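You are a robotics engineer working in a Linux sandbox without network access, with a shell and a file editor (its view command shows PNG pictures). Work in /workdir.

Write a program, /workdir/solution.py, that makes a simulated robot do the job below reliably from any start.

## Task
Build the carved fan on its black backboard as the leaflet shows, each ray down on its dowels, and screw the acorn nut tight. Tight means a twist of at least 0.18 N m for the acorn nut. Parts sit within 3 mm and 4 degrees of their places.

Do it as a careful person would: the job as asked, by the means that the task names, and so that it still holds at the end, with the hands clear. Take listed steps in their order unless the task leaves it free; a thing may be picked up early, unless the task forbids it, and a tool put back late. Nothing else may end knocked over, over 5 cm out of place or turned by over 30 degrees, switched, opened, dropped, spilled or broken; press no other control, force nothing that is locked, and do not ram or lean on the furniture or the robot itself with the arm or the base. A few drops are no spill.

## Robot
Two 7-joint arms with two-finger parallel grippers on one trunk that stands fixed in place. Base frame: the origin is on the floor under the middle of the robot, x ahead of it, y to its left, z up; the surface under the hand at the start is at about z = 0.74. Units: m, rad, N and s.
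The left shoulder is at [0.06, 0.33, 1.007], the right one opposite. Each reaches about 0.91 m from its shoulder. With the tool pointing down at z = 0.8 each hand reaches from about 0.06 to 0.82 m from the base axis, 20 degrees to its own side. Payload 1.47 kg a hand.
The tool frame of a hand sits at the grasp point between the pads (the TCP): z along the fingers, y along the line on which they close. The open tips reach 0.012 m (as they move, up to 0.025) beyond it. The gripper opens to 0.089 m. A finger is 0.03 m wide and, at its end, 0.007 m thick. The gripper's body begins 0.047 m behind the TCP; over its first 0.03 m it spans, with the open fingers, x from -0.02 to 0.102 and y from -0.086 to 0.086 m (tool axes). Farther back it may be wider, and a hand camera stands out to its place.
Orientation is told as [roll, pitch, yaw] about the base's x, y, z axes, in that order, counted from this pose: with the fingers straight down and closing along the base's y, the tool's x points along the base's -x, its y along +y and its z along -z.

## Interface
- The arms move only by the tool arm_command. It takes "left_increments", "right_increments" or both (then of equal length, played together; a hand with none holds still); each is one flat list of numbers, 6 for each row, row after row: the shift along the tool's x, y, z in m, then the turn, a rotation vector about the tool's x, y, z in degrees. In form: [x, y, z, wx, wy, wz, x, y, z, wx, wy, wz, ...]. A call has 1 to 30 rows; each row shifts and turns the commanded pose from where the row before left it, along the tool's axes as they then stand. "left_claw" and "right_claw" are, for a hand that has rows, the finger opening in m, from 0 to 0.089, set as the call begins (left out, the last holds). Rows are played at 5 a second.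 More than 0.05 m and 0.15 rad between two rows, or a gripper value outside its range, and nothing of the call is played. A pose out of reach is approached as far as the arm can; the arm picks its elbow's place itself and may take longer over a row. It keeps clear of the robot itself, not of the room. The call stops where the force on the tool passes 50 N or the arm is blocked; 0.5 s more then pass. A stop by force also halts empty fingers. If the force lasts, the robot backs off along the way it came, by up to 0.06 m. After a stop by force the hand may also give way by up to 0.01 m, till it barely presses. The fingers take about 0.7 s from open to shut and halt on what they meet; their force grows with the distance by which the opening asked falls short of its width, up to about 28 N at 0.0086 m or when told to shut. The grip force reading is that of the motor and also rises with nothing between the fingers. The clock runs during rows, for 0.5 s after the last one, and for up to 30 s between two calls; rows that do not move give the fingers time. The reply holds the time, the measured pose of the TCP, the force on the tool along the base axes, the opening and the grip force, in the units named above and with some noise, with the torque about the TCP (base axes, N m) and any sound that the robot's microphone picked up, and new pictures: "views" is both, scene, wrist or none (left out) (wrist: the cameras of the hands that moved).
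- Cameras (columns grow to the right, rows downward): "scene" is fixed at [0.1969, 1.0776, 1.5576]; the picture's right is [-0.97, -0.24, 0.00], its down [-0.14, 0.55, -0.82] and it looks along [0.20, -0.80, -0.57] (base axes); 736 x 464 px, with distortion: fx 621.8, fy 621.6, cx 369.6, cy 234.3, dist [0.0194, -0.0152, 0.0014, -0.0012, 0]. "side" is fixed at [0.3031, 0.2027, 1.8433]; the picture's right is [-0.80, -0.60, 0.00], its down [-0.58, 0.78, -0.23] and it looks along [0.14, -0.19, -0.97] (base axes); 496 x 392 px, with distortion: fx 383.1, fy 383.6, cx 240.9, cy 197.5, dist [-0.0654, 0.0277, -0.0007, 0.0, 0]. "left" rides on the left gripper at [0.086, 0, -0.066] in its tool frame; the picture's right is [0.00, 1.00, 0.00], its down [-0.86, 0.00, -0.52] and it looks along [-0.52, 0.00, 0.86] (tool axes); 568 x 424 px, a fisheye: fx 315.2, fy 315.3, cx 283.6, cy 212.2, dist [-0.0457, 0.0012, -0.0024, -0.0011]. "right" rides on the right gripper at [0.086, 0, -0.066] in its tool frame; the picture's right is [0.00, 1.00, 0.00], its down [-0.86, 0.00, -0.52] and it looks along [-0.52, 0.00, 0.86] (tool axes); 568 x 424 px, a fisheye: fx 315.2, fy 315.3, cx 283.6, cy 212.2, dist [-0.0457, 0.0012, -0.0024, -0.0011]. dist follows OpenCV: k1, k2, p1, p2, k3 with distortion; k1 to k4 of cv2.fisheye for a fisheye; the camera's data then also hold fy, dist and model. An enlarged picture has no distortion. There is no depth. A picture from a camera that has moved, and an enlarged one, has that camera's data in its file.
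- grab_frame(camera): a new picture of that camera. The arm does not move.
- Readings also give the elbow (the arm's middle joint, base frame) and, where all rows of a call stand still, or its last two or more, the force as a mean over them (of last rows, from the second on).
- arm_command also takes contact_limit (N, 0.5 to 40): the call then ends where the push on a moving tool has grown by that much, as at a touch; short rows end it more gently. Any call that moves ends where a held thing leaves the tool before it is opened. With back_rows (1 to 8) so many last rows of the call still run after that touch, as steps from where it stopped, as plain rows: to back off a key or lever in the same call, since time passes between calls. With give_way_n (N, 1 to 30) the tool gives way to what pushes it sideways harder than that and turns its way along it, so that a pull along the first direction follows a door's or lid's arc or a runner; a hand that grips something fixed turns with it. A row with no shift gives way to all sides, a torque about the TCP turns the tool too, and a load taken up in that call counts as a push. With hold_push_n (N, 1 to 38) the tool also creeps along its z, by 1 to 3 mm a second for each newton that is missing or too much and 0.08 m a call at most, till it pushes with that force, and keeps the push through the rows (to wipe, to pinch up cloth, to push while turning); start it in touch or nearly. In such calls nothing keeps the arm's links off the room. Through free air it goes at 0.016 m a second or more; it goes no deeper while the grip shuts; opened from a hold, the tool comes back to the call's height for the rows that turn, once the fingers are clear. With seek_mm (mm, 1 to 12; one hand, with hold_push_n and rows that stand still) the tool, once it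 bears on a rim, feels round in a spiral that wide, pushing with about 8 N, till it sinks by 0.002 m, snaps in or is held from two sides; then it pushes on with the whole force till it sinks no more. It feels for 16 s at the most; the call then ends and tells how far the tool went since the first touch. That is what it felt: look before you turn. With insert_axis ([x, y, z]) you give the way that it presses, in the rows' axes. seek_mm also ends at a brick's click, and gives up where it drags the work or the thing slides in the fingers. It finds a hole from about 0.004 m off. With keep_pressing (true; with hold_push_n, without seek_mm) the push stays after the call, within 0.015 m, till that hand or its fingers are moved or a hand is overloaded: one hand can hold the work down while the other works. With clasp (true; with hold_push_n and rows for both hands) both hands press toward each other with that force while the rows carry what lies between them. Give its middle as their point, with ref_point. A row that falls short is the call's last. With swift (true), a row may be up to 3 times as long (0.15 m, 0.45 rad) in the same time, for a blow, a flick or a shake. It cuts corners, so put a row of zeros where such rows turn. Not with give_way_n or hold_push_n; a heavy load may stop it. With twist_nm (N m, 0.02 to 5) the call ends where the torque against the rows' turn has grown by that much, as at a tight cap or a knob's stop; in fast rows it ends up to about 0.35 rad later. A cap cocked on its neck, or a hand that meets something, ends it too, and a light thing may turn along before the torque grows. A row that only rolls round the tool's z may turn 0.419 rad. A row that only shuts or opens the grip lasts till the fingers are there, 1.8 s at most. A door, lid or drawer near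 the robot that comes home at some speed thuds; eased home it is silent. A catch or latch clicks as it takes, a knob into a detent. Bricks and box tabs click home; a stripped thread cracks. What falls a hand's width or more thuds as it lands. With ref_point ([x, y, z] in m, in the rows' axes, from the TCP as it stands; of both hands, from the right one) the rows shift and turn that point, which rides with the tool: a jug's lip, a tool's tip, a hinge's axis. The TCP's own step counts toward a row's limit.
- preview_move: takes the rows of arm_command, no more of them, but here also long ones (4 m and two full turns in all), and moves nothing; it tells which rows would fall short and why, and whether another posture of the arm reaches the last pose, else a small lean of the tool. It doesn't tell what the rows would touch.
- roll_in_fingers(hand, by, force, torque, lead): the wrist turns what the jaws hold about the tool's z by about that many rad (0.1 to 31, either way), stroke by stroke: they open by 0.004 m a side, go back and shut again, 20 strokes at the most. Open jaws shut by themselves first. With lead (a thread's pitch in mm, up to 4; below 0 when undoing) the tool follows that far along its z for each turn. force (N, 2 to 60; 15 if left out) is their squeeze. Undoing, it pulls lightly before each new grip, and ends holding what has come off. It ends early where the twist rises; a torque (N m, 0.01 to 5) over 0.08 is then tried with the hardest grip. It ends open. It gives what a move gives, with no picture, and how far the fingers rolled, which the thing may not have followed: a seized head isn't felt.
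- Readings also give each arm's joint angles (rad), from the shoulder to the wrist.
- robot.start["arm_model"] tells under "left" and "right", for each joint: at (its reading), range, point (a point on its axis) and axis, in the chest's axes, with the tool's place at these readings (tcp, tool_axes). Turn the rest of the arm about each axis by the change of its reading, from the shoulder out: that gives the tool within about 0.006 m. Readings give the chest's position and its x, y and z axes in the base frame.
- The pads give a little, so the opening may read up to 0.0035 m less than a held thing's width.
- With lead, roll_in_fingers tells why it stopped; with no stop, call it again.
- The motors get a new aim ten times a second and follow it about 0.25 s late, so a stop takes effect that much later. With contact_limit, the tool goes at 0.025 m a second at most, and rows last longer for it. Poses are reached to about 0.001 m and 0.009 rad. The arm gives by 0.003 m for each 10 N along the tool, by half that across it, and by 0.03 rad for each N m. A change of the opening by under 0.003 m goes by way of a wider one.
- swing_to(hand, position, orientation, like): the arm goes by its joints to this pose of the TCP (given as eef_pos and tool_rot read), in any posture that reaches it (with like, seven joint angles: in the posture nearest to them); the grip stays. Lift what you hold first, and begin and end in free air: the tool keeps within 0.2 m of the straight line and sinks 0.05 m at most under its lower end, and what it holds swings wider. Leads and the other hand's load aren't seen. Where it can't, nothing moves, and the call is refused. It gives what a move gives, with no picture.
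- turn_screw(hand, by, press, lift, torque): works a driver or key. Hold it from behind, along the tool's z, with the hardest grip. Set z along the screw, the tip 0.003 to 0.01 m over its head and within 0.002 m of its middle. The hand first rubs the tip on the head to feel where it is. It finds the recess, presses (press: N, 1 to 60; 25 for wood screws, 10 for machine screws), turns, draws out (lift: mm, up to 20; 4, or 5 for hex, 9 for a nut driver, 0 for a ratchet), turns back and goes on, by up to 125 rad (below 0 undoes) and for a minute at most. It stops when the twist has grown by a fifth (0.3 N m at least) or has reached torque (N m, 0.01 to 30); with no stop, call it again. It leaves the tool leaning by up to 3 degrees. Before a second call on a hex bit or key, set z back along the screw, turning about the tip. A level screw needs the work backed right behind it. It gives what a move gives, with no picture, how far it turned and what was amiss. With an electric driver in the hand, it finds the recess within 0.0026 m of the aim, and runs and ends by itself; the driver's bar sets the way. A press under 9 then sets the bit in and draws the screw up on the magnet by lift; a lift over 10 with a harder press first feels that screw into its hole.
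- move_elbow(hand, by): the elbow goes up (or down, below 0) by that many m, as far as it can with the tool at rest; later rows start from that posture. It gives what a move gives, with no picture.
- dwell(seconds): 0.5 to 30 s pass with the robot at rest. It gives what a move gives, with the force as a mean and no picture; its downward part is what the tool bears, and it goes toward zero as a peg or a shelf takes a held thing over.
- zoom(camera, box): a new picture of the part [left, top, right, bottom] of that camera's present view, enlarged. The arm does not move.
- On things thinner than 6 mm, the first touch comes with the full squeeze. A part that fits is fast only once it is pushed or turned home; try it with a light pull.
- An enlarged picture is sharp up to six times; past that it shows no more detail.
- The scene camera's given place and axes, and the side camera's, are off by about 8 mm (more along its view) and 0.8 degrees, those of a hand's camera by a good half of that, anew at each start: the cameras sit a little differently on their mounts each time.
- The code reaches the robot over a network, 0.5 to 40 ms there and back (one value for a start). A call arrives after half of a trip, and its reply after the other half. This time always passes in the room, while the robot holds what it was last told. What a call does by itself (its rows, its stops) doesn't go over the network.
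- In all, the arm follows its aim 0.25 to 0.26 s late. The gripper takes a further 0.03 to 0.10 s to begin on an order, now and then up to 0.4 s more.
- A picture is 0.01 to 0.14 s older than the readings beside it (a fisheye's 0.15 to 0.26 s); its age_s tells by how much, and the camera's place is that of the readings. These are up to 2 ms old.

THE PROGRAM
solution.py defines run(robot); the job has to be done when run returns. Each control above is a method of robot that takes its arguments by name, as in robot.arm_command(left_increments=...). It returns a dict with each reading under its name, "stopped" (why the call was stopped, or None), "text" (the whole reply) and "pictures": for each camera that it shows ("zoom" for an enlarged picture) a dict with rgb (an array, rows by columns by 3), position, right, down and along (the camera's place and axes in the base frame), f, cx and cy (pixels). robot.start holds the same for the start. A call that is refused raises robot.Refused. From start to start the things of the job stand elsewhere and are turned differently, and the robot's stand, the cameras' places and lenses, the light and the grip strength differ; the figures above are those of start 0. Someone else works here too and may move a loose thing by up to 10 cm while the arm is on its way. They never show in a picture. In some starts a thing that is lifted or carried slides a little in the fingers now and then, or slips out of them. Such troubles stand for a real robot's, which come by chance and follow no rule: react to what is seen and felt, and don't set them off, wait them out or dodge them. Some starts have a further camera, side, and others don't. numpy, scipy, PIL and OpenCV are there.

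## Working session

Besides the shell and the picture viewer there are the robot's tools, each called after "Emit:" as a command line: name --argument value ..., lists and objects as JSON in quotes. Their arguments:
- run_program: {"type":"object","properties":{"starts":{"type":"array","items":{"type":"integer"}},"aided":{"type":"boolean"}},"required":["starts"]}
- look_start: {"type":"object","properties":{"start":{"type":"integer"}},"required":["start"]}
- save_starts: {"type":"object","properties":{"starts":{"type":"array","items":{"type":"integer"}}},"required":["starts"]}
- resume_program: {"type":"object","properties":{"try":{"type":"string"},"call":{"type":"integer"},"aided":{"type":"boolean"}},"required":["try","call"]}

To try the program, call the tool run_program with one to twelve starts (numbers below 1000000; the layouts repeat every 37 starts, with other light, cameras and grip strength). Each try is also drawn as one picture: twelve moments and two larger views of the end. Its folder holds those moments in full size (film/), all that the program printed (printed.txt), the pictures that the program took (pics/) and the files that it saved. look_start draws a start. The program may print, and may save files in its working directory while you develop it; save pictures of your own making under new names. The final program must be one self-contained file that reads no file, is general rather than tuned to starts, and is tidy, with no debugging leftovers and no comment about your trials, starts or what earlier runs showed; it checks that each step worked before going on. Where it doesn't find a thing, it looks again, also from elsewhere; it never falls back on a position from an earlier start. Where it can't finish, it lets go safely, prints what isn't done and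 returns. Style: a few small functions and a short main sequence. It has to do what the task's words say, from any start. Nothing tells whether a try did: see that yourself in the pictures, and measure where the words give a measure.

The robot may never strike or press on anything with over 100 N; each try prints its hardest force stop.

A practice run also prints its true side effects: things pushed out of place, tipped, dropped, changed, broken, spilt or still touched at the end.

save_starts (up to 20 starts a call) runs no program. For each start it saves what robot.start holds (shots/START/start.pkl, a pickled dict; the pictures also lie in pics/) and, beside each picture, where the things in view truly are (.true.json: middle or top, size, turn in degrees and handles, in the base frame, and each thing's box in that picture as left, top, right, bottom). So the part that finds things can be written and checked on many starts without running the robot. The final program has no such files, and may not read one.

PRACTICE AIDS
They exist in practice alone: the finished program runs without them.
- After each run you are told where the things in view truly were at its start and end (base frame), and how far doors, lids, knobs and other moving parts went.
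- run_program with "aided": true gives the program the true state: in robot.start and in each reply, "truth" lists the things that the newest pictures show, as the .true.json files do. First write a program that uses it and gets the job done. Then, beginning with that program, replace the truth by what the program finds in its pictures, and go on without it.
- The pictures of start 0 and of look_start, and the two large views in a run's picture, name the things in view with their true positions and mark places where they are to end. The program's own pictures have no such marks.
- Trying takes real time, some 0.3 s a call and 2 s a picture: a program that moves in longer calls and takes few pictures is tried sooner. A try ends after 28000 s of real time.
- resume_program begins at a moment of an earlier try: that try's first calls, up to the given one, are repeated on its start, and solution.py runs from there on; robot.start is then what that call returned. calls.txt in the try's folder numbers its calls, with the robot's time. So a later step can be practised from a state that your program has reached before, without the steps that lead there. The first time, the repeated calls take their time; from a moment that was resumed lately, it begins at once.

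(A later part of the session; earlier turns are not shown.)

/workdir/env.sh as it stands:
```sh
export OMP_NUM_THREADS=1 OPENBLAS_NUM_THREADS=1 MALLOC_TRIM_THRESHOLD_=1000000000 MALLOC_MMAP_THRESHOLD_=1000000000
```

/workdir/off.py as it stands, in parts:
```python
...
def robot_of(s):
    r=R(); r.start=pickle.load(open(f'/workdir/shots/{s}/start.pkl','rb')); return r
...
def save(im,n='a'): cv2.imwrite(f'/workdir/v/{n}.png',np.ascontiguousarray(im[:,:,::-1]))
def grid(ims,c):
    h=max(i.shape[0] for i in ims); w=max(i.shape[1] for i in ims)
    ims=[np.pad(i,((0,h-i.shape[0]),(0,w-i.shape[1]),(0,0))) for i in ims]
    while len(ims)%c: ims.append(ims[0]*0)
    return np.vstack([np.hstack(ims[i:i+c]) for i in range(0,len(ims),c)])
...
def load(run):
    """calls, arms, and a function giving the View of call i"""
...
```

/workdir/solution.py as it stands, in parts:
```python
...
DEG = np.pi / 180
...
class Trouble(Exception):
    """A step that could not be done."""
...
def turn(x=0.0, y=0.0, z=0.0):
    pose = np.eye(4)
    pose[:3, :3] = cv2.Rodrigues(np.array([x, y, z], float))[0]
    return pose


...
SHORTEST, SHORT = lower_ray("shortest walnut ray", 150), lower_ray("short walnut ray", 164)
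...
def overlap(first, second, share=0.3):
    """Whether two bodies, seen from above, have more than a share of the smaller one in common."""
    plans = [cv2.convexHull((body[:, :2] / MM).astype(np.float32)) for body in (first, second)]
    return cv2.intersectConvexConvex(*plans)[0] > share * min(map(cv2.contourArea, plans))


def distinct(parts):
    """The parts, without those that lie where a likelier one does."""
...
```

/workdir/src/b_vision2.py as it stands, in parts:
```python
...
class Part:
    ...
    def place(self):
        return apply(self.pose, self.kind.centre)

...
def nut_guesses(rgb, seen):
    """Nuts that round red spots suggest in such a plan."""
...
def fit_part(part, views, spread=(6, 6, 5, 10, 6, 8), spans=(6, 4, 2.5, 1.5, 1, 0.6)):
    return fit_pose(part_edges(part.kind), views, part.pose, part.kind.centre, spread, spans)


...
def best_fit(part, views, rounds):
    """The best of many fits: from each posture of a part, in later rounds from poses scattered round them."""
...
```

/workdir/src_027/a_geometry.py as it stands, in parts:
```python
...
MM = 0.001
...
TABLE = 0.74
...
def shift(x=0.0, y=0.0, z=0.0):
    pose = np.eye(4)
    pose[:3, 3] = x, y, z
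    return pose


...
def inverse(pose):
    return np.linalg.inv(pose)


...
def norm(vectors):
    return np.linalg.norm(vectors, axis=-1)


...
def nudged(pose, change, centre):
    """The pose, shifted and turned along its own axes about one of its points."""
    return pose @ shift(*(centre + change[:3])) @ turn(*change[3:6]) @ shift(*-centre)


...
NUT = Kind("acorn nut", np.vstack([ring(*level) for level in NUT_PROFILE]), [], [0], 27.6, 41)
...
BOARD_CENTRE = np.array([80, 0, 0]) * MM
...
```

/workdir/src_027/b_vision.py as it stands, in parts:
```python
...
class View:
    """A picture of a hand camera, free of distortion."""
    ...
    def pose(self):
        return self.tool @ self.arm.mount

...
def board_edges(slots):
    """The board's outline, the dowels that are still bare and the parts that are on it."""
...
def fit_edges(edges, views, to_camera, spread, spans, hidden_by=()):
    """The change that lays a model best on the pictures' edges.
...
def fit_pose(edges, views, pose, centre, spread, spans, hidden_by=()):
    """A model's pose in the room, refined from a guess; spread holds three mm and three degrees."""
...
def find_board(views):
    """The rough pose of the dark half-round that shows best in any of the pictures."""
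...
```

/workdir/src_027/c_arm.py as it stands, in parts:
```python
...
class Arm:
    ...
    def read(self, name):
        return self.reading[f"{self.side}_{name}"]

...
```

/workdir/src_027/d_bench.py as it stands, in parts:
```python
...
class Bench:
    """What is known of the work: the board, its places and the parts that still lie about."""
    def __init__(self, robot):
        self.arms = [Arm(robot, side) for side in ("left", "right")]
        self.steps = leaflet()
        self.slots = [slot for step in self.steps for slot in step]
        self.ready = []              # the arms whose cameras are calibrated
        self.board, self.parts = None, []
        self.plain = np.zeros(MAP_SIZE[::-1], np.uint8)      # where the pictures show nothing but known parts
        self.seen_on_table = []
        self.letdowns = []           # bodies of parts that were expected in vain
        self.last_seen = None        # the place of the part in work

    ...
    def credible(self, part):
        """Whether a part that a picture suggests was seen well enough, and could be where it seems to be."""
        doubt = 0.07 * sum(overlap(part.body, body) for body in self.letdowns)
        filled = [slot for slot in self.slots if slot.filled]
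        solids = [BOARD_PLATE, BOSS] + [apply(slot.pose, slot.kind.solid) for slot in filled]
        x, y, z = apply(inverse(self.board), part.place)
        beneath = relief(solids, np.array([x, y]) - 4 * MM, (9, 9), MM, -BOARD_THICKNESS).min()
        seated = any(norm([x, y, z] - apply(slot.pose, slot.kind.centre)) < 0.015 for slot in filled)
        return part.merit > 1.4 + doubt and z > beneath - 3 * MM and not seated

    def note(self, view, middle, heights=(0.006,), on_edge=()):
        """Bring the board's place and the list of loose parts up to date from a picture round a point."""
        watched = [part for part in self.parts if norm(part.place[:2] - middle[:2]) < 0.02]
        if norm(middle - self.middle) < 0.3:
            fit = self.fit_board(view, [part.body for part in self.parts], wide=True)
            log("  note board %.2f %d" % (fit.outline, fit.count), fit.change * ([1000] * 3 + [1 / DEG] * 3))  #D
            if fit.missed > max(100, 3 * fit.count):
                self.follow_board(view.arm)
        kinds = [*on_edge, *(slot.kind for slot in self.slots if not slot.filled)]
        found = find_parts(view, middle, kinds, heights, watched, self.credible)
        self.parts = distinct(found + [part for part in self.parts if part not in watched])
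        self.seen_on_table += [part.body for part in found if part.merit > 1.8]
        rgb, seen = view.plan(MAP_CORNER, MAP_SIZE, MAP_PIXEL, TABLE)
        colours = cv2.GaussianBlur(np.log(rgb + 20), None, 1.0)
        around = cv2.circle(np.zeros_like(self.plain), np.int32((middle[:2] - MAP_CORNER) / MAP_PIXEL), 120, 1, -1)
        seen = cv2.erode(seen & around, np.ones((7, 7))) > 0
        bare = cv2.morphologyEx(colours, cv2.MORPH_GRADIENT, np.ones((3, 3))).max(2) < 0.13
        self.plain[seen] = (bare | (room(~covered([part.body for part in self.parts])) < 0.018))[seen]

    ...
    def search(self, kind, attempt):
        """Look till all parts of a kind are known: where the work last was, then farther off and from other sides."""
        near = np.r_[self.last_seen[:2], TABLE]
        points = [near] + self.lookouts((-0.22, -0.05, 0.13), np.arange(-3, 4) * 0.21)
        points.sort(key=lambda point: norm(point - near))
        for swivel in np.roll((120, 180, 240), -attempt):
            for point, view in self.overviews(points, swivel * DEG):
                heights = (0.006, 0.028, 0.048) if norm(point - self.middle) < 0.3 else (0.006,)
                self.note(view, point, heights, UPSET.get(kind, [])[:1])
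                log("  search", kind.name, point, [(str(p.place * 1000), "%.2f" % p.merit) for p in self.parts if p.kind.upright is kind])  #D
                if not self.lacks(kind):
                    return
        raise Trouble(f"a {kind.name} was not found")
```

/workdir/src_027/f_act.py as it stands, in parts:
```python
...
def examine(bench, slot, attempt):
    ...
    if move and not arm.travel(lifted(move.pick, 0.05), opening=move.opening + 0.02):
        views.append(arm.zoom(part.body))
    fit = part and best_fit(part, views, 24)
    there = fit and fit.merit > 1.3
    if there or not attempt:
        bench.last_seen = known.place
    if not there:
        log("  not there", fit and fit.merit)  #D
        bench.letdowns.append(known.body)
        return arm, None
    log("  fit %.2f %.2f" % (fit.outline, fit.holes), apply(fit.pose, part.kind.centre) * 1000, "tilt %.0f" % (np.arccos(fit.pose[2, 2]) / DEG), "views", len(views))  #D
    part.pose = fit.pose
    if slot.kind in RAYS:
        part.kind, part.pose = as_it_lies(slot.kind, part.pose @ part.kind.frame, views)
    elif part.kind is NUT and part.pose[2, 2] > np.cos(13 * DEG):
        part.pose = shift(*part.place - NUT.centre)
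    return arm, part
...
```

```bash
cd /workdir && . env.sh && ls runs/027_start139/pics | grep png | sed -n '96,116p' | tr '\n' ' '; python - <<'E'
exec(open('off.py').read())
import os
P=sorted(glob.glob('runs/027_start139/pics/*.png'))
P=[p for p in P if 385<=int(os.path.basename(p)[:3])<=425]
print(P); print(open(P[0][:-4]+'.json').read()[:600])
ims=[]
for p in P[:9]:
    im=cv2.imread(p)[:,:,::-1].copy(); im=cv2.resize(im,(568,568 if 'zoom' in p else 424)); cv2.putText(im,os.path.basename(p),(5,20),0,.6,(255,0,0),2); ims.append(im)
save(grid(ims,3))
E
```

```text
397_zoom.png 399_zoom.png 401_zoom.png 411_right.png 414_zoom.png 416_zoom.png 421_zoom.png 428_zoom.png 430_zoom.png 432_zoom.png 443_right.png 445_zoom.png 447_right.png 449_right.png 451_right.png 453_right.png 456_left.png 460_right.png 463_zoom.png 466_right.png 470_right.png ['runs/027_start139/pics/385_zoom.png', 'runs/027_start139/pics/390_zoom.png', 'runs/027_start139/pics/397_zoom.png', 'runs/027_start139/pics/399_zoom.png', 'runs/027_start139/pics/401_zoom.png', 'runs/027_start139/pics/411_right.png', 'runs/027_start139/pics/414_zoom.png', 'runs/027_start139/pics/416_zoom.png', 'runs/027_start139/pics/421_zoom.png']
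{"position": [0.6232, -0.2153, 0.9], "right": [0.5102, -0.86, 0.0071], "down": [-0.7762, -0.4568, 0.4344], "along": [-0.3703, -0.2271, -0.9007], "f": 763.5, "cx": 264.9, "cy": 164.9, "age_s": 0.196}
```

View /workdir/v/a.png

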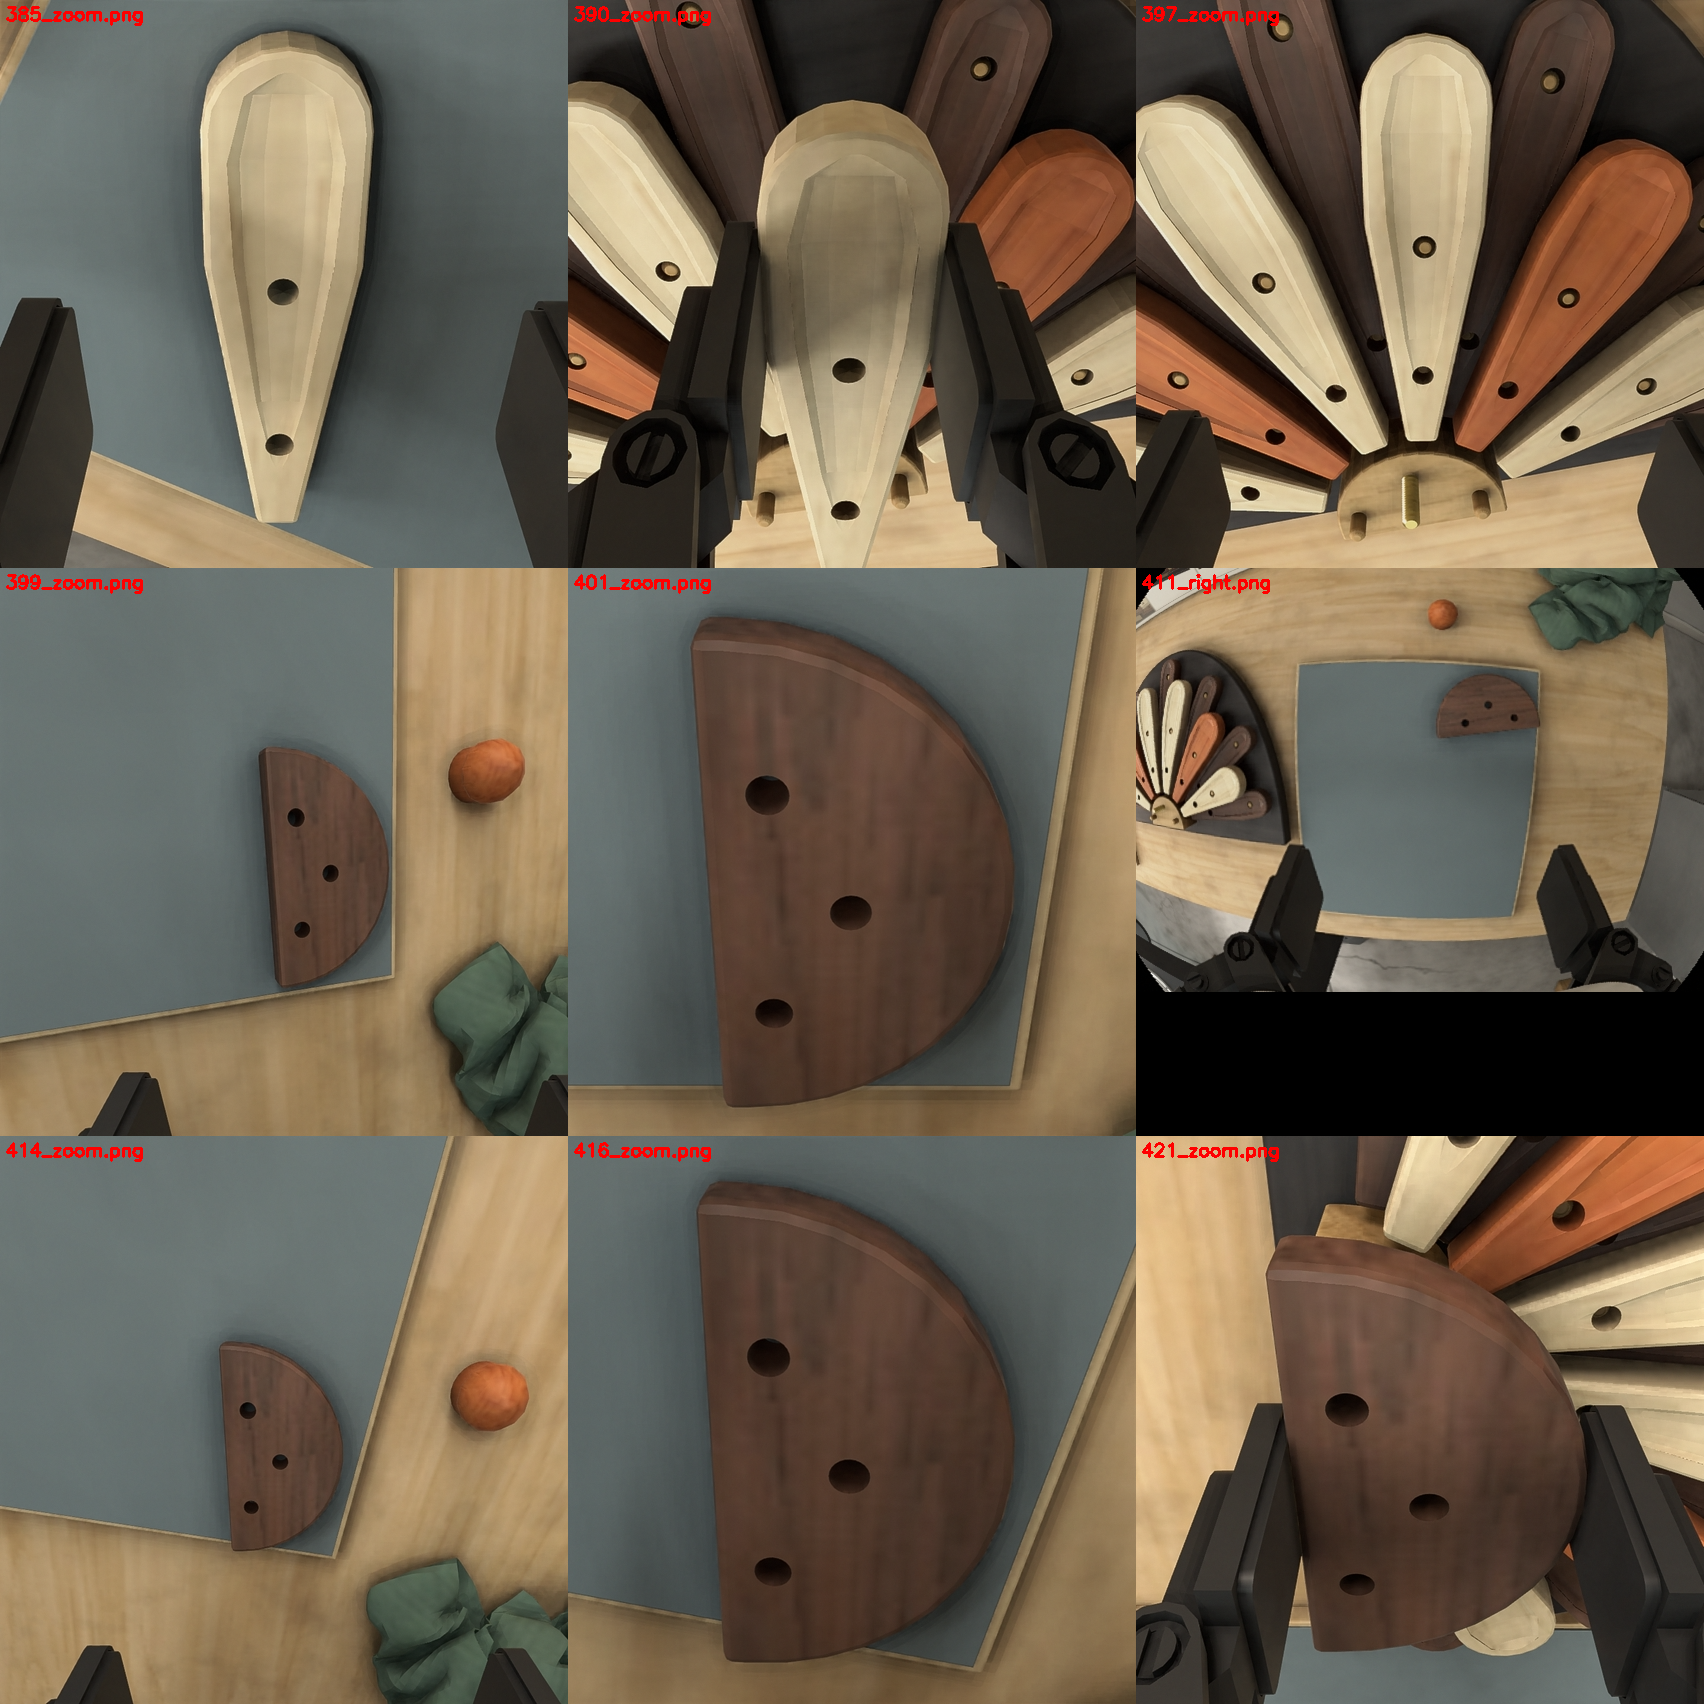

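```bash
cd /workdir && . env.sh && ls runs/027_start139/pics | grep zoom.png | tail -22 | tr '\n' ' '; python - <<'E'
exec(open('off.py').read())
import os
ims=[]
for n in ['443_right','445_zoom','447_right','449_right','460_right','463_zoom']:
    p=f'runs/027_start139/pics/{n}.png'
    im=cv2.imread(p)[:,:,::-1].copy(); im=cv2.resize(im,(424,424) if 'zoom' in p else (568,424)); cv2.putText(im,os.path.basename(p),(5,20),0,.6,(255,0,0),2); ims.append(im)
save(grid(ims,3))
print(open('runs/027_start139/pics/443_right.json').read())
E
```

```text
338_zoom.png 352_zoom.png 354_zoom.png 359_zoom.png 367_zoom.png 369_zoom.png 383_zoom.png 385_zoom.png 390_zoom.png 397_zoom.png 399_zoom.png 401_zoom.png 414_zoom.png 416_zoom.png 421_zoom.png 428_zoom.png 430_zoom.png 432_zoom.png 445_zoom.png 463_zoom.png 490_zoom.png 641_zoom.png {"position": [0.476, -0.0339, 1.0394], "right": [0.5871, -0.8096, -0.0044], "down": [-0.7941, -0.5768, 0.1917], "along": [-0.1578, -0.109, -0.9815], "f": 315.2, "cx": 283.6, "cy": 212.2, "fy": 315.3, "dist": [-0.0457, 0.0012, -0.0024, -0.0011], "model": "fisheye", "age_s": 0.178}
```

View /workdir/v/a.png

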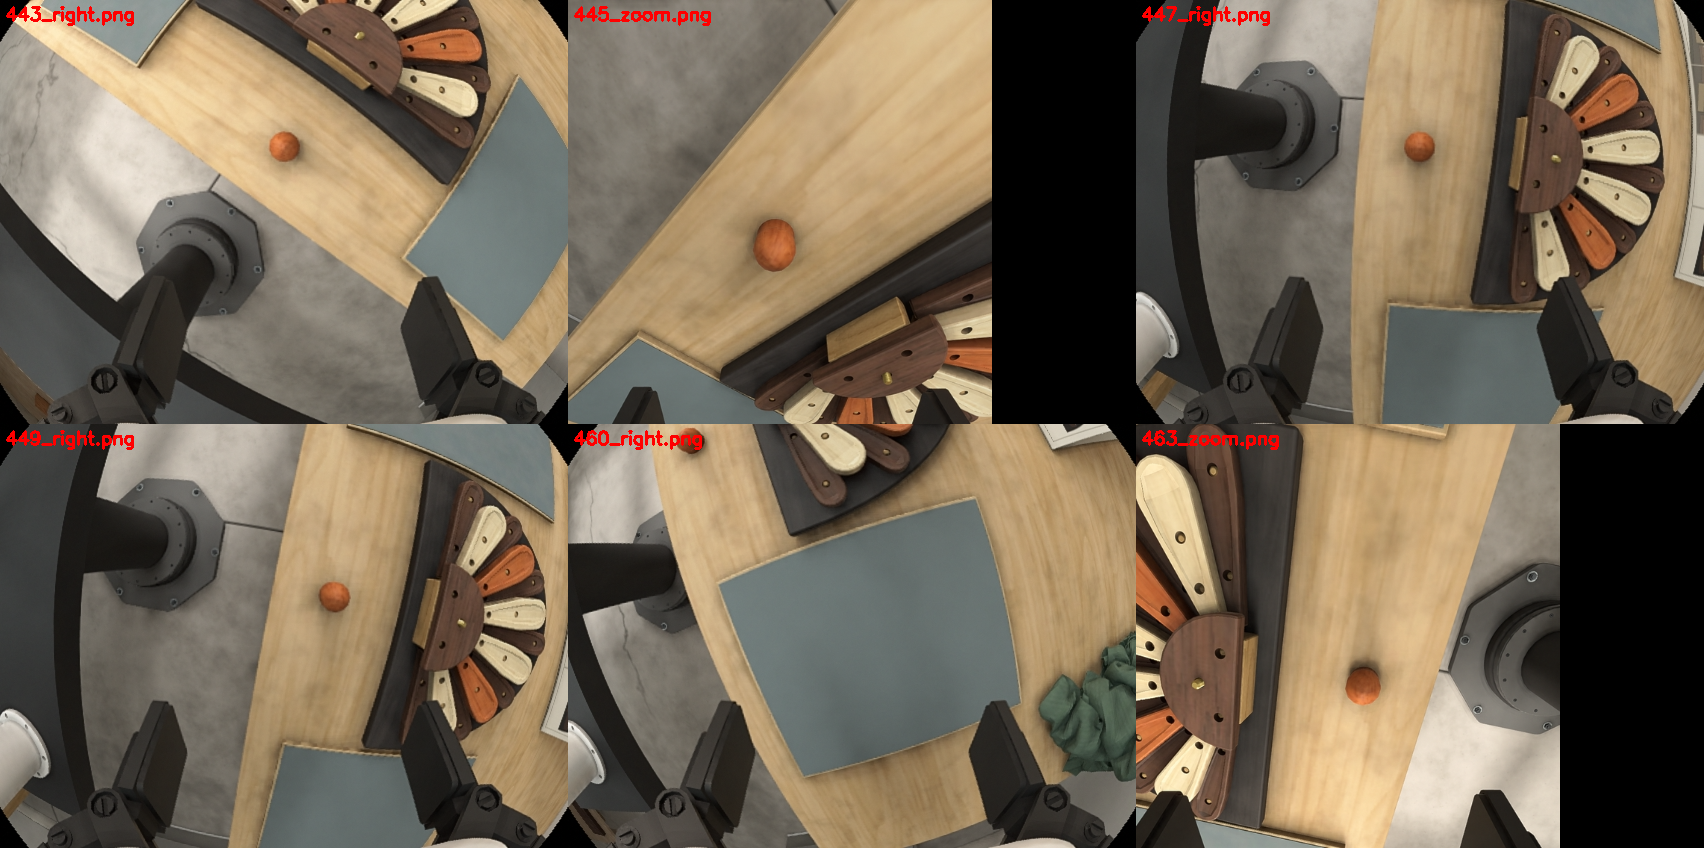

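```bash
cd /workdir && . env.sh && cat > clean.py <<'E'
"""offline access to a CLEAN run: views by picture number, calibration redone"""
exec(open('/workdir/off.py').read()); import os
def clean_run(run):
    d=f'/workdir/runs/{run}/pics/'; r=robot_of(0); b=Bench(r)
    files={int(os.path.basename(p)[:3]):p for p in sorted(glob.glob(d+'*.png')) if not p.endswith(('scene.png','side.png'))}
    def pic(p): return dict(json.load(open(p[:-4]+'.json')),rgb=cv2.imread(p)[:,:,::-1].copy())
    def view(n,arm): return View(pic(files[n]),arm)
    Z=[n for n in sorted(files) if 'zoom' in files[n]]
    b.board=find_board([view(n,b.arms[0]) for n in Z[:5]])[1]
    order=sorted(b.arms,key=lambda arm: norm(arm.shoulder-b.middle))
    for arm,ns in zip(order,(Z[:5],Z[5:10])):
        views=[view(n,arm) for n in ns]; rough=b.board
        placed=lambda c: nudged(rough,np.r_[c[6:9],0,0,c[9]],BOARD_CENTRE)
        tc=lambda c,v: inverse(v.tool@nudged(arm.stated_mount,c,np.zeros(3)))@placed(c)
        fit=fit_edges(board_edges(b.slots),views,tc,[0.005]*3+[0.008]*3+[0.02,0.02,0.003,0.1],(30,20,12,8,5,3,3,2,1,0.6))
        arm.mount,b.board=nudged(arm.stated_mount,fit.change,np.zeros(3)),placed(fit.change); b.ready.append(arm)
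        print(arm.side,ns,fit.change*1000,'%.2f'%fit.outline)
    return b,view,files
E
python - <<'E'
exec(open('clean.py').read())
b,view,files=clean_run('027_start139'); print(b.board[:3,3], b.middle)
for s in b.slots[:-1]: s.filled=True
R_=b.arms[1]; mid=np.array([.478,-.027,.74])
for n in (443,445,447,449,463):
    v=view(n,R_)
    for h in (0.006,0.0):
        plan=v.plan(mid[:2]-.25,(500,500),MM,TABLE+h+.014)
        gs=[Part(NUT,shift(*(mid[:2]-.25),TABLE+h)@g.pose) for g in nut_guesses(*plan)]
        for g in gs:
            if norm(g.place[:2]-mid[:2])<.03:
                f=fit_part(g,[v]); f2=best_fit(g,[v],1); f3=best_fit(g,[v],24)
                print(n,h,g.place*1000,*['| %.2f'%x.merit+str(Part(NUT,x.pose).place*1000)+' up %.2f n %d cred %d'%(x.pose[2,2],x.count,b.credible(Part(NUT,x.pose,x.merit))) for x in (f,f2,f3)])
E
```

```text
right [7, 9, 12, 14, 17] [-5.23 -2.65 -0.89 -2.09  2.93 -8.89 -4.52  3.35 -0.83  0.89] 0.94
left [21, 23, 26, 28, 31] [ 3.17  1.21  3.96 -3.99  2.88  3.25  0.44 -0.75 -0.58 -1.03] 0.95
[ 0.57 -0.02  0.76] [ 0.65 -0.02  0.76]
443 0.006 [478.   -25.   762.25] | 1.55[478.14 -25.27 757.33] up 1.00 n 67 cred 1 | 1.55[478.14 -25.27 757.33] up 1.00 n 67 cred 1 | 1.55[478.14 -25.27 757.33] up 1.00 n 67 cred 1
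443 0.0 [478.   -25.   756.25] | 1.55[478.16 -25.24 755.93] up 1.00 n 66 cred 1 | 1.55[478.16 -25.24 755.93] up 1.00 n 66 cred 1 | 1.55[478.16 -25.24 755.93] up 1.00 n 66 cred 1
445 0.006 [475.   -23.   762.25] | 1.53[477.18 -25.75 756.79] up 1.00 n 98 cred 1 | 1.53[477.18 -25.75 756.79] up 1.00 n 98 cred 1 | 1.53[477.18 -25.75 756.79] up 1.00 n 98 cred 1
445 0.0 [477.   -26.   756.25] | 1.53[477.61 -26.24 755.91] up 1.00 n 98 cred 1 | 1.53[477.61 -26.24 755.91] up 1.00 n 98 cred 1 | 1.53[477.61 -26.24 755.91] up 1.00 n 98 cred 1
447 0.006 [477.   -25.   762.25] | 1.55[477.16 -25.22 757.07] up 1.00 n 67 cred 1 | 1.55[477.16 -25.22 757.07] up 1.00 n 67 cred 1 | 1.55[477.16 -25.22 757.07] up 1.00 n 67 cred 1
447 0.0 [477.   -25.   756.25] | 1.55[477.2  -25.28 755.71] up 1.00 n 66 cred 1 | 1.55[477.2  -25.28 755.71] up 1.00 n 66 cred 1 | 1.55[477.2  -25.28 755.71] up 1.00 n 66 cred 1
449 0.006 [476.   -25.   762.25] | 1.55[476.34 -25.22 759.36] up 1.00 n 67 cred 1 | 1.55[476.34 -25.22 759.36] up 1.00 n 67 cred 1 | 1.55[476.34 -25.22 759.36] up 1.00 n 67 cred 1
449 0.0 [477.   -25.   756.25] | 1.55[476.88 -25.41 757.16] up 1.00 n 67 cred 1 | 1.55[476.88 -25.41 757.16] up 1.00 n 67 cred 1 | 1.55[476.88 -25.41 757.16] up 1.00 n 67 cred 1
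463 0.006 [488.   -35.   762.25] | 1.53[487.76 -32.32 761.28] up 1.00 n 88 cred 1 | 1.53[487.76 -32.32 761.28] up 1.00 n 88 cred 1 | 1.53[487.76 -32.32 761.28] up 1.00 n 88 cred 1
463 0.0 [488.   -33.   756.25] | 1.54[487.71 -31.76 759.71] up 1.00 n 90 cred 1 | 1.54[487.71 -31.76 759.71] up 1.00 n 90 cred 1 | 1.54[487.71 -31.76 759.71] up 1.00 n 90 cred 1
```

```bash
cd /workdir && . env.sh && python - <<'E'
exec(open('clean.py').read())
b,view,files=clean_run('027_start139')
for s in b.slots[:-1]: s.filled=True
R_=b.arms[1]; mid=np.array([.478,-.027,.74])
b.follow_board=lambda arm: print('FOLLOW')
for n in (443,445,447,449,451,453,460):
    v=view(n,R_)
    b.note(v,mid,(0.006,0.028,0.048) if n!=445 else [0.0])
    print(n,b.board[:3,3]*1000,[(p.kind.name,p.place*1000,round(p.merit,2)) for p in b.parts])
E
python - <<'E'
import glob,json,os
for p in sorted(glob.glob('/workdir/runs/027_start139/pics/*.json')):
    n=int(os.path.basename(p)[:3])
    if n in (430,432,443,445,447,449,451,453,456,460,463,466,490,641):
        j=json.load(open(p)); P,A=j['position'],j['along']; t=(.75-P[2])/A[2]; print(os.path.basename(p),P,[round(P[i]+t*A[i],3) for i in (0,1)],j['f'])
E
```

```text
right [7, 9, 12, 14, 17] [-5.23 -2.65 -0.89 -2.09  2.93 -8.89 -4.52  3.35 -0.83  0.89] 0.94
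left [21, 23, 26, 28, 31] [ 3.17  1.21  3.96 -3.99  2.88  3.25  0.44 -0.75 -0.58 -1.03] 0.95
  note board 0.83 784 [ 0.64  1.69  0.45 -0.12 -0.2  -0.01]
443 [569.16 -18.48 758.59] [('acorn nut', array([478.14, -25.27, 757.33]), np.float64(1.55))]
  note board 0.90 537 [-1.43 -0.88  1.12  0.09  0.02  0.16]
445 [567.74 -19.58 758.59] [('acorn nut', array([477.57, -26.2 , 755.98]), np.float64(1.53))]
  note board 0.89 1392 [ 0.67  1.23  0.26 -0.04 -0.12 -0.06]
447 [568.4  -18.27 758.59] [('acorn nut', array([477.17, -25.25, 755.88]), np.float64(1.55))]
  note board 0.91 1412 [ 0.22 -0.26  0.34 -0.01 -0.12 -0.02]
449 [568.62 -18.5  758.59] [('acorn nut', array([477.01, -25.45, 756.74]), np.float64(1.55))]
  note board 0.89 1235 [-0.59  0.17  0.93 -0.29  0.11 -0.05]
451 [568.03 -18.25 758.59] [('acorn nut', array([478.34, -25.2 , 757.11]), np.float64(1.55))]
  note board 0.88 273 [ 0.93  0.19 -0.34  0.1   0.02  0.12]
453 [568.96 -18.23 758.59] []
  note board 0.83 311 [-0.86 -0.73  0.04  0.07  0.09 -0.22]
460 [568.11 -18.65 758.59] [('acorn nut', array([480.24, -29.71, 761.57]), np.float64(1.52)), ('acorn nut', array([498.87, -59.06, 802.73]), np.float64(1.44))]
430_zoom.json [0.812, -0.2832, 0.9605] [0.727, -0.337] 445.5
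432_zoom.json [0.8522, -0.3289, 0.9016] [0.797, -0.33] 2047.2
443_right.json [0.476, -0.0339, 1.0394] [0.429, -0.066] 315.2
445_zoom.json [0.4054, 0.0648, 0.9317] [0.532, -0.074] 421.3
447_right.json [0.476, -0.0212, 1.0392] [0.489, -0.088] 315.2
449_right.json [0.4265, -0.0077, 1.0393] [0.444, -0.073] 315.2
451_right.json [0.5973, -0.013, 1.039] [0.602, -0.08] 315.2
453_right.json [0.4216, -0.2177, 1.0391] [0.412, -0.286] 315.2
456_left.json [0.4348, 0.2125, 1.0441] [0.385, 0.164] 315.2
460_right.json [0.5916, -0.2225, 1.0404] [0.575, -0.288] 315.2
463_zoom.json [0.4864, -0.1049, 1.0082] [0.493, 0.011] 437.2
466_right.json [0.4775, -0.0373, 1.0382] [0.418, -0.005] 315.2
490_zoom.json [0.4388, 0.4091, 1.0738] [0.281, 0.531] 724.9
641_zoom.json [0.4411, 0.4064, 1.0724] [0.286, 0.527] 733.6
```

```bash
cd /workdir && . env.sh && python - <<'E'
exec(open('clean.py').read())
d='/workdir/runs/027_start139/pics/'; ims=[]
for p in sorted(glob.glob(d+'*.json')):
    n=int(os.path.basename(p)[:3])
    if not 60<n<440: continue
    j=json.load(open(p)); P=np.array(j['position']); 
    w,h=(568,568) if 'zoom' in p else (568,300)
    ray=np.array(j['along'])+np.array(j['right'])*(284-j['cx'])/j['f']+np.array(j['down'])*(h/2-j['cy'])/j['f']
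    c=P+ray*(.75-P[2])/ray[2]
    if norm(c[:2]-[.475,-.005])<.075:
        print(os.path.basename(p),c*1000,j['f']); im=cv2.resize(cv2.imread(p[:-5]+'.png')[:,:,::-1],(340,340)); cv2.putText(im,os.path.basename(p)[:-5],(5,20),0,.6,(255,0,0),2); ims.append(im)
save(grid(ims[:15],5))
E
```

```text
115_zoom.json [458.29 -10.58 750.  ] 457.2
117_zoom.json [481.    -3.37 750.  ] 758.6
163_zoom.json [463.53  -9.23 750.  ] 434.9
167_left.json [473.64  13.22 750.  ] 315.2
171_zoom.json [484.33 -78.37 750.  ] 441.0
173_zoom.json [454.96 -73.72 750.  ] 781.4
369_zoom.json [487.68 -65.33 750.  ] 429.8
```

View /workdir/v/a.png

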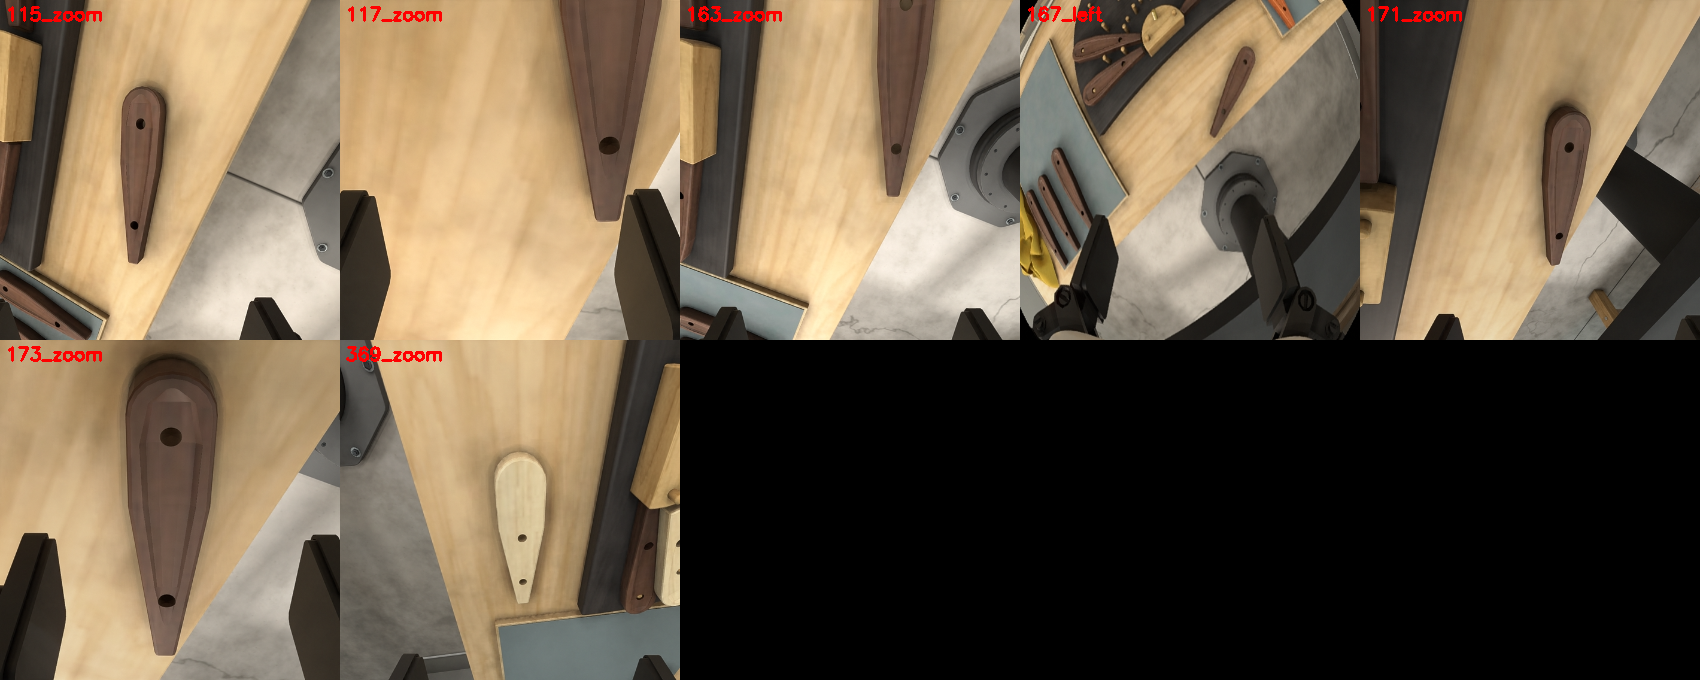

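```bash
cd /workdir && . env.sh && python - <<'E'
exec(open('clean.py').read())
b,view,files=clean_run('027_start136'); print(b.board[:3,3]*1000)
last=b.board.copy()
for n in sorted(files):
    if n<5: continue
    v=view(n,b.arms[0 if 'left' in files[n] else 1])
    f=max((fit_pose(board_edges(b.slots),[v],g,BOARD_CENTRE,(20,20,3,.5,.5,6),(20,12,8,5,3,3,2,1)) for g in (last,shift(-.028,-.012)@b.board)),key=lambda f:f.count)
    if f.count>120 and f.outline>.35: print(n,os.path.basename(files[n])[4:8],np.round(f.pose[:2,3]*1000),f.count,'toolz %.0f'%(v.tool[2,3]*1000),end=' | ')
    if n>150: break
E
```

```text
right [7, 10, 15, 18, 23] [  -0.69    8.52   -5.05    3.84   -0.62   -1.64    5.2    -1.12   -0.38 -176.43] 0.89
left [27, 29, 32, 34, 37] [-1.83 -1.24 14.59  5.83 -0.87  4.46 -0.46  0.6  -0.3   4.11] 0.92
[518.06 -19.48 759.32]
7 zoom [518. -20.] 587 toolz 884 | 10 zoom [518. -20.] 541 toolz 889 | 15 zoom [519. -20.] 536 toolz 876 | 18 zoom [518. -20.] 527 toolz 888 | 23 zoom [519. -20.] 535 toolz 883 | 39 left [518. -24.] 240 toolz 963 | 42 left [519. -22.] 159 toolz 963 | 45 left [519. -20.] 578 toolz 963 | 48 left [519. -19.] 582 toolz 963 | 52 righ [519. -19.] 562 toolz 942 | 55 righ [520. -18.] 522 toolz 942 | 58 righ [519. -18.] 438 toolz 943 | 61 righ [521. -16.] 166 toolz 942 | 142 zoom [491. -31.] 312 toolz 858 | 158 left [491. -30.] 587 toolz 963 | 
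```

```bash
cd /workdir && . env.sh && python - <<'E'
exec(open('clean.py').read())
b,view,files=clean_run('027_start136')
ims=[]
for n in sorted(files):
    if 60<n<145:
        im=cv2.resize(cv2.imread(files[n])[:,:,::-1],(280,280)); cv2.putText(im,os.path.basename(files[n])[:-4],(5,20),0,.6,(255,0,0),2); ims.append(im)
        v=view(n,b.arms[0])
        f=max((fit_pose(board_edges(b.slots),[v],g,BOARD_CENTRE,(20,20,3,.5,.5,6),(20,12,8,5,3,3,2,1)) for g in (b.board,shift(-.028,-.012)@b.board)),key=lambda f:f.count)
        print(n,np.round(f.pose[:2,3]*1000),f.count,'%.2f'%f.outline,np.round(v.tool[:3,3]*1000))
save(grid(ims[:24],6))
E
```

```text
right [7, 10, 15, 18, 23] [  -0.69    8.52   -5.05    3.84   -0.62   -1.64    5.2    -1.12   -0.38 -176.43] 0.89
left [27, 29, 32, 34, 37] [-1.83 -1.24 14.59  5.83 -0.87  4.46 -0.46  0.6  -0.3   4.11] 0.92
61 [528. -33.] 115 0.74 [ 430. -450.  942.]
64 [533. -33.] 117 0.36 [ 629. -461.  943.]
68 [517. -20.] 127 0.93 [597. 183. 896.]
71 [488. -32.] 5 0.50 [665. 177. 825.]
77 [490. -32.] 166 0.37 [546. 105. 844.]
80 [490. -30.] 459 0.85 [547.  15. 962.]
83 [483. -28.] 64 0.15 [518.  92. 843.]
89 [490. -30.] 409 0.93 [510.  54. 859.]
92 [489. -33.] 23 1.00 [550. 250. 875.]
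94 [518. -19.] 0 0.00 [666. 240. 824.]
100 [480. -38.] 103 0.23 [ 517. -153.  847.]
107 [490. -30.] 375 0.87 [ 508. -114.  859.]
109 [495. -28.] 32 0.91 [653. 336. 897.]
112 [518. -19.] 0 0.00 [664. 300. 826.]
118 [490. -30.] 164 0.35 [568.  68. 844.]
124 [490. -30.] 373 0.81 [541.  35. 860.]
128 [492. -26.] 49 0.66 [470. 175. 877.]
130 [491. -21.] 12 0.67 [512. 176. 822.]
136 [490. -32.] 72 0.15 [ 571. -133.  843.]
142 [505. -25.] 67 0.19 [ 545. -101.  858.]
```

View /workdir/v/a.png

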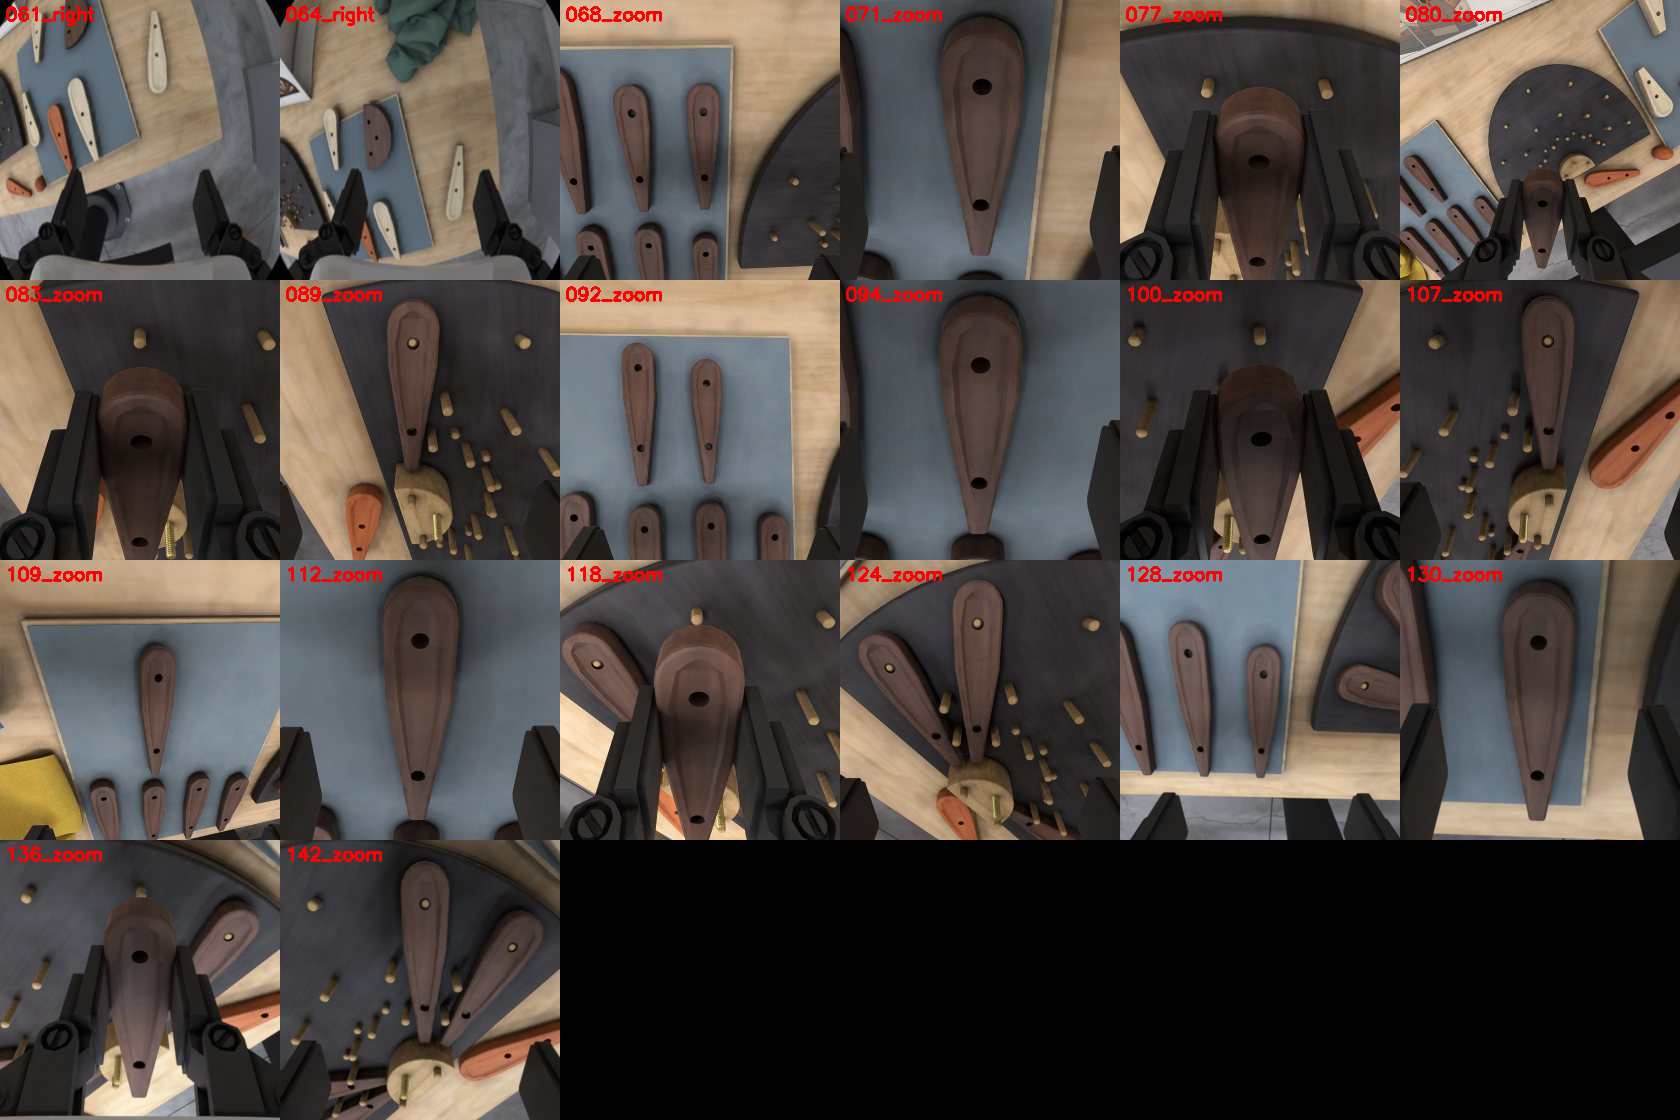

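```bash
cd /workdir && . env.sh && python - <<'E'
def sub(p,a,b):
    s=open(p).read(); assert s.count(a)==1,(a,s.count(a)); open(p,'w').write(s.replace(a,b))
D='src/d_bench.py'; F='src/f_act.py'
sub(D,"# bodies of parts that were expected in vain","# parts that were expected in vain")
sub(D,"""        doubt = 0.07 * sum(overlap(part.body, body) for body in self.letdowns)
""","""        doubt = 0.07 * sum(other.kind.upright is part.kind.upright and overlap(part.body, other.body)
                           for other in self.letdowns)
""")
sub(D,"""        self.parts = distinct(found + [part for part in self.parts if part not in watched])
""","""        kept = [part for part in self.parts if part not in watched and part.kind.upright in kinds]
        self.parts = distinct(found + kept)
""")
sub(D,'''        """Look till all parts of a kind are known: where the work last was, then farther off and from other sides."""
''','''        """Look till all parts of a kind are known: where the work last was, then farther off, then
        from other sides and without trusting what was noted before."""
''')
sub(D,"""                    return
        raise Trouble(f"a {kind.name} was not found")""","""                    return
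            self.parts, self.letdowns = [], []
        raise Trouble(f"no {kind.name} was found")""")
sub(F,"bench.letdowns.append(known.body)","bench.letdowns.append(known)")
E
./mk.sh && awk 'length>120' solution.py | wc -l; grep -n "letdowns" solution.py; sed -n '/def note/,/def vacant/p' solution.py | head -16
python - <<'E'
exec(open('clean.py').read())
def log(*a): pass
b,view,files=clean_run('027_start139')
for s in b.slots[:-1]: s.filled=True
R_=b.arms[1]; mid=np.array([.478,-.027,.74])
ray=shift(.472,.011,.74)@turn(z=-74*DEG)@shift(*-SHORT.centre[:2])
b.letdowns=[Part(SHORT,ray)]*2; b.parts=[Part(SHORT,ray,1.95)]
for n in (443,445,447):
    b.note(view(n,R_),mid,(0.006,0.028,0.048) if n!=445 else [0.0])
    print(n,[(p.kind.name,p.place*1000,round(p.merit,2)) for p in b.parts])
E
```

```text
1535 solution.py
0
911:        self.letdowns = []           # parts that were expected in vain
1022:                           for other in self.letdowns)
1093:            self.parts, self.letdowns = [], []
1318:        bench.letdowns.append(known)
    def note(self, view, middle, heights=(0.006,), on_edge=()):
        """Bring the board's place and the list of loose parts up to date from a picture round a point."""
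        watched = [part for part in self.parts if norm(part.place[:2] - middle[:2]) < 0.02]
        if norm(middle - self.middle) < 0.3:
            fit = self.fit_board(view, [part.body for part in self.parts], wide=True)
            if fit.missed > max(100, 3 * fit.count):
                self.follow_board(view.arm)
        kinds = [*on_edge, *(slot.kind for slot in self.slots if not slot.filled)]
        found = find_parts(view, middle, kinds, heights, watched, self.credible)
        kept = [part for part in self.parts if part not in watched and part.kind.upright in kinds]
        self.parts = distinct(found + kept)
        self.seen_on_table += [part.body for part in found if part.merit > 1.8]
        rgb, seen = view.plan(MAP_CORNER, MAP_SIZE, MAP_PIXEL, TABLE)
        colours = cv2.GaussianBlur(np.log(rgb + 20), None, 1.0)
        around = cv2.circle(np.zeros_like(self.plain), np.int32((middle[:2] - MAP_CORNER) / MAP_PIXEL), 120, 1, -1)
        seen = cv2.erode(seen & around, np.ones((7, 7))) > 0
right [7, 9, 12, 14, 17] [-5.23 -2.65 -0.89 -2.09  2.93 -8.89 -4.52  3.35 -0.83  0.89] 0.94
left [21, 23, 26, 28, 31] [ 3.17  1.21  3.96 -3.99  2.88  3.25  0.44 -0.75 -0.58 -1.03] 0.95
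443 [('acorn nut', array([478.14, -25.27, 757.33]), np.float64(1.55))]
445 [('acorn nut', array([477.57, -26.2 , 755.98]), np.float64(1.53))]
447 [('acorn nut', array([477.17, -25.25, 755.88]), np.float64(1.55))]
```

```bash
cd /workdir && . env.sh && sed -i 's/raise Trouble(f"no {kind.name} was found")/raise Trouble(f"the {kind.name} was not found")/' src/d_bench.py && python faces.py 027 133 134 135 136 138 140 142 121 113 141 118 && cat endpic.py
```

```text
"""python endpic.py RUN [starts]: for each try, the zoom taken after the hub was let go (it shows most of the fan)"""
import sys,glob,cv2,numpy as np,os,re
ims=[]
for d in sorted(glob.glob(f'runs/{sys.argv[1]}_start*')):
    if len(sys.argv)>2 and d.split('start')[1] not in sys.argv[2:]: continue
    z=sorted(glob.glob(d+'/pics/*zoom*.png'))
    im=cv2.imread(z[int(os.environ.get('K',-1))]); im=((im/255.)**.7*255).astype(np.uint8); im=cv2.resize(im,(380,380),interpolation=cv2.INTER_AREA)
    cv2.putText(im,os.path.basename(d),(5,15),0,.5,(0,0,255)); ims.append(im)
while len(ims)%5: ims.append(ims[0]*0)
cv2.imwrite('v/a.png',np.vstack([np.hstack(ims[i:i+5]) for i in range(0,len(ims),5)]))
```

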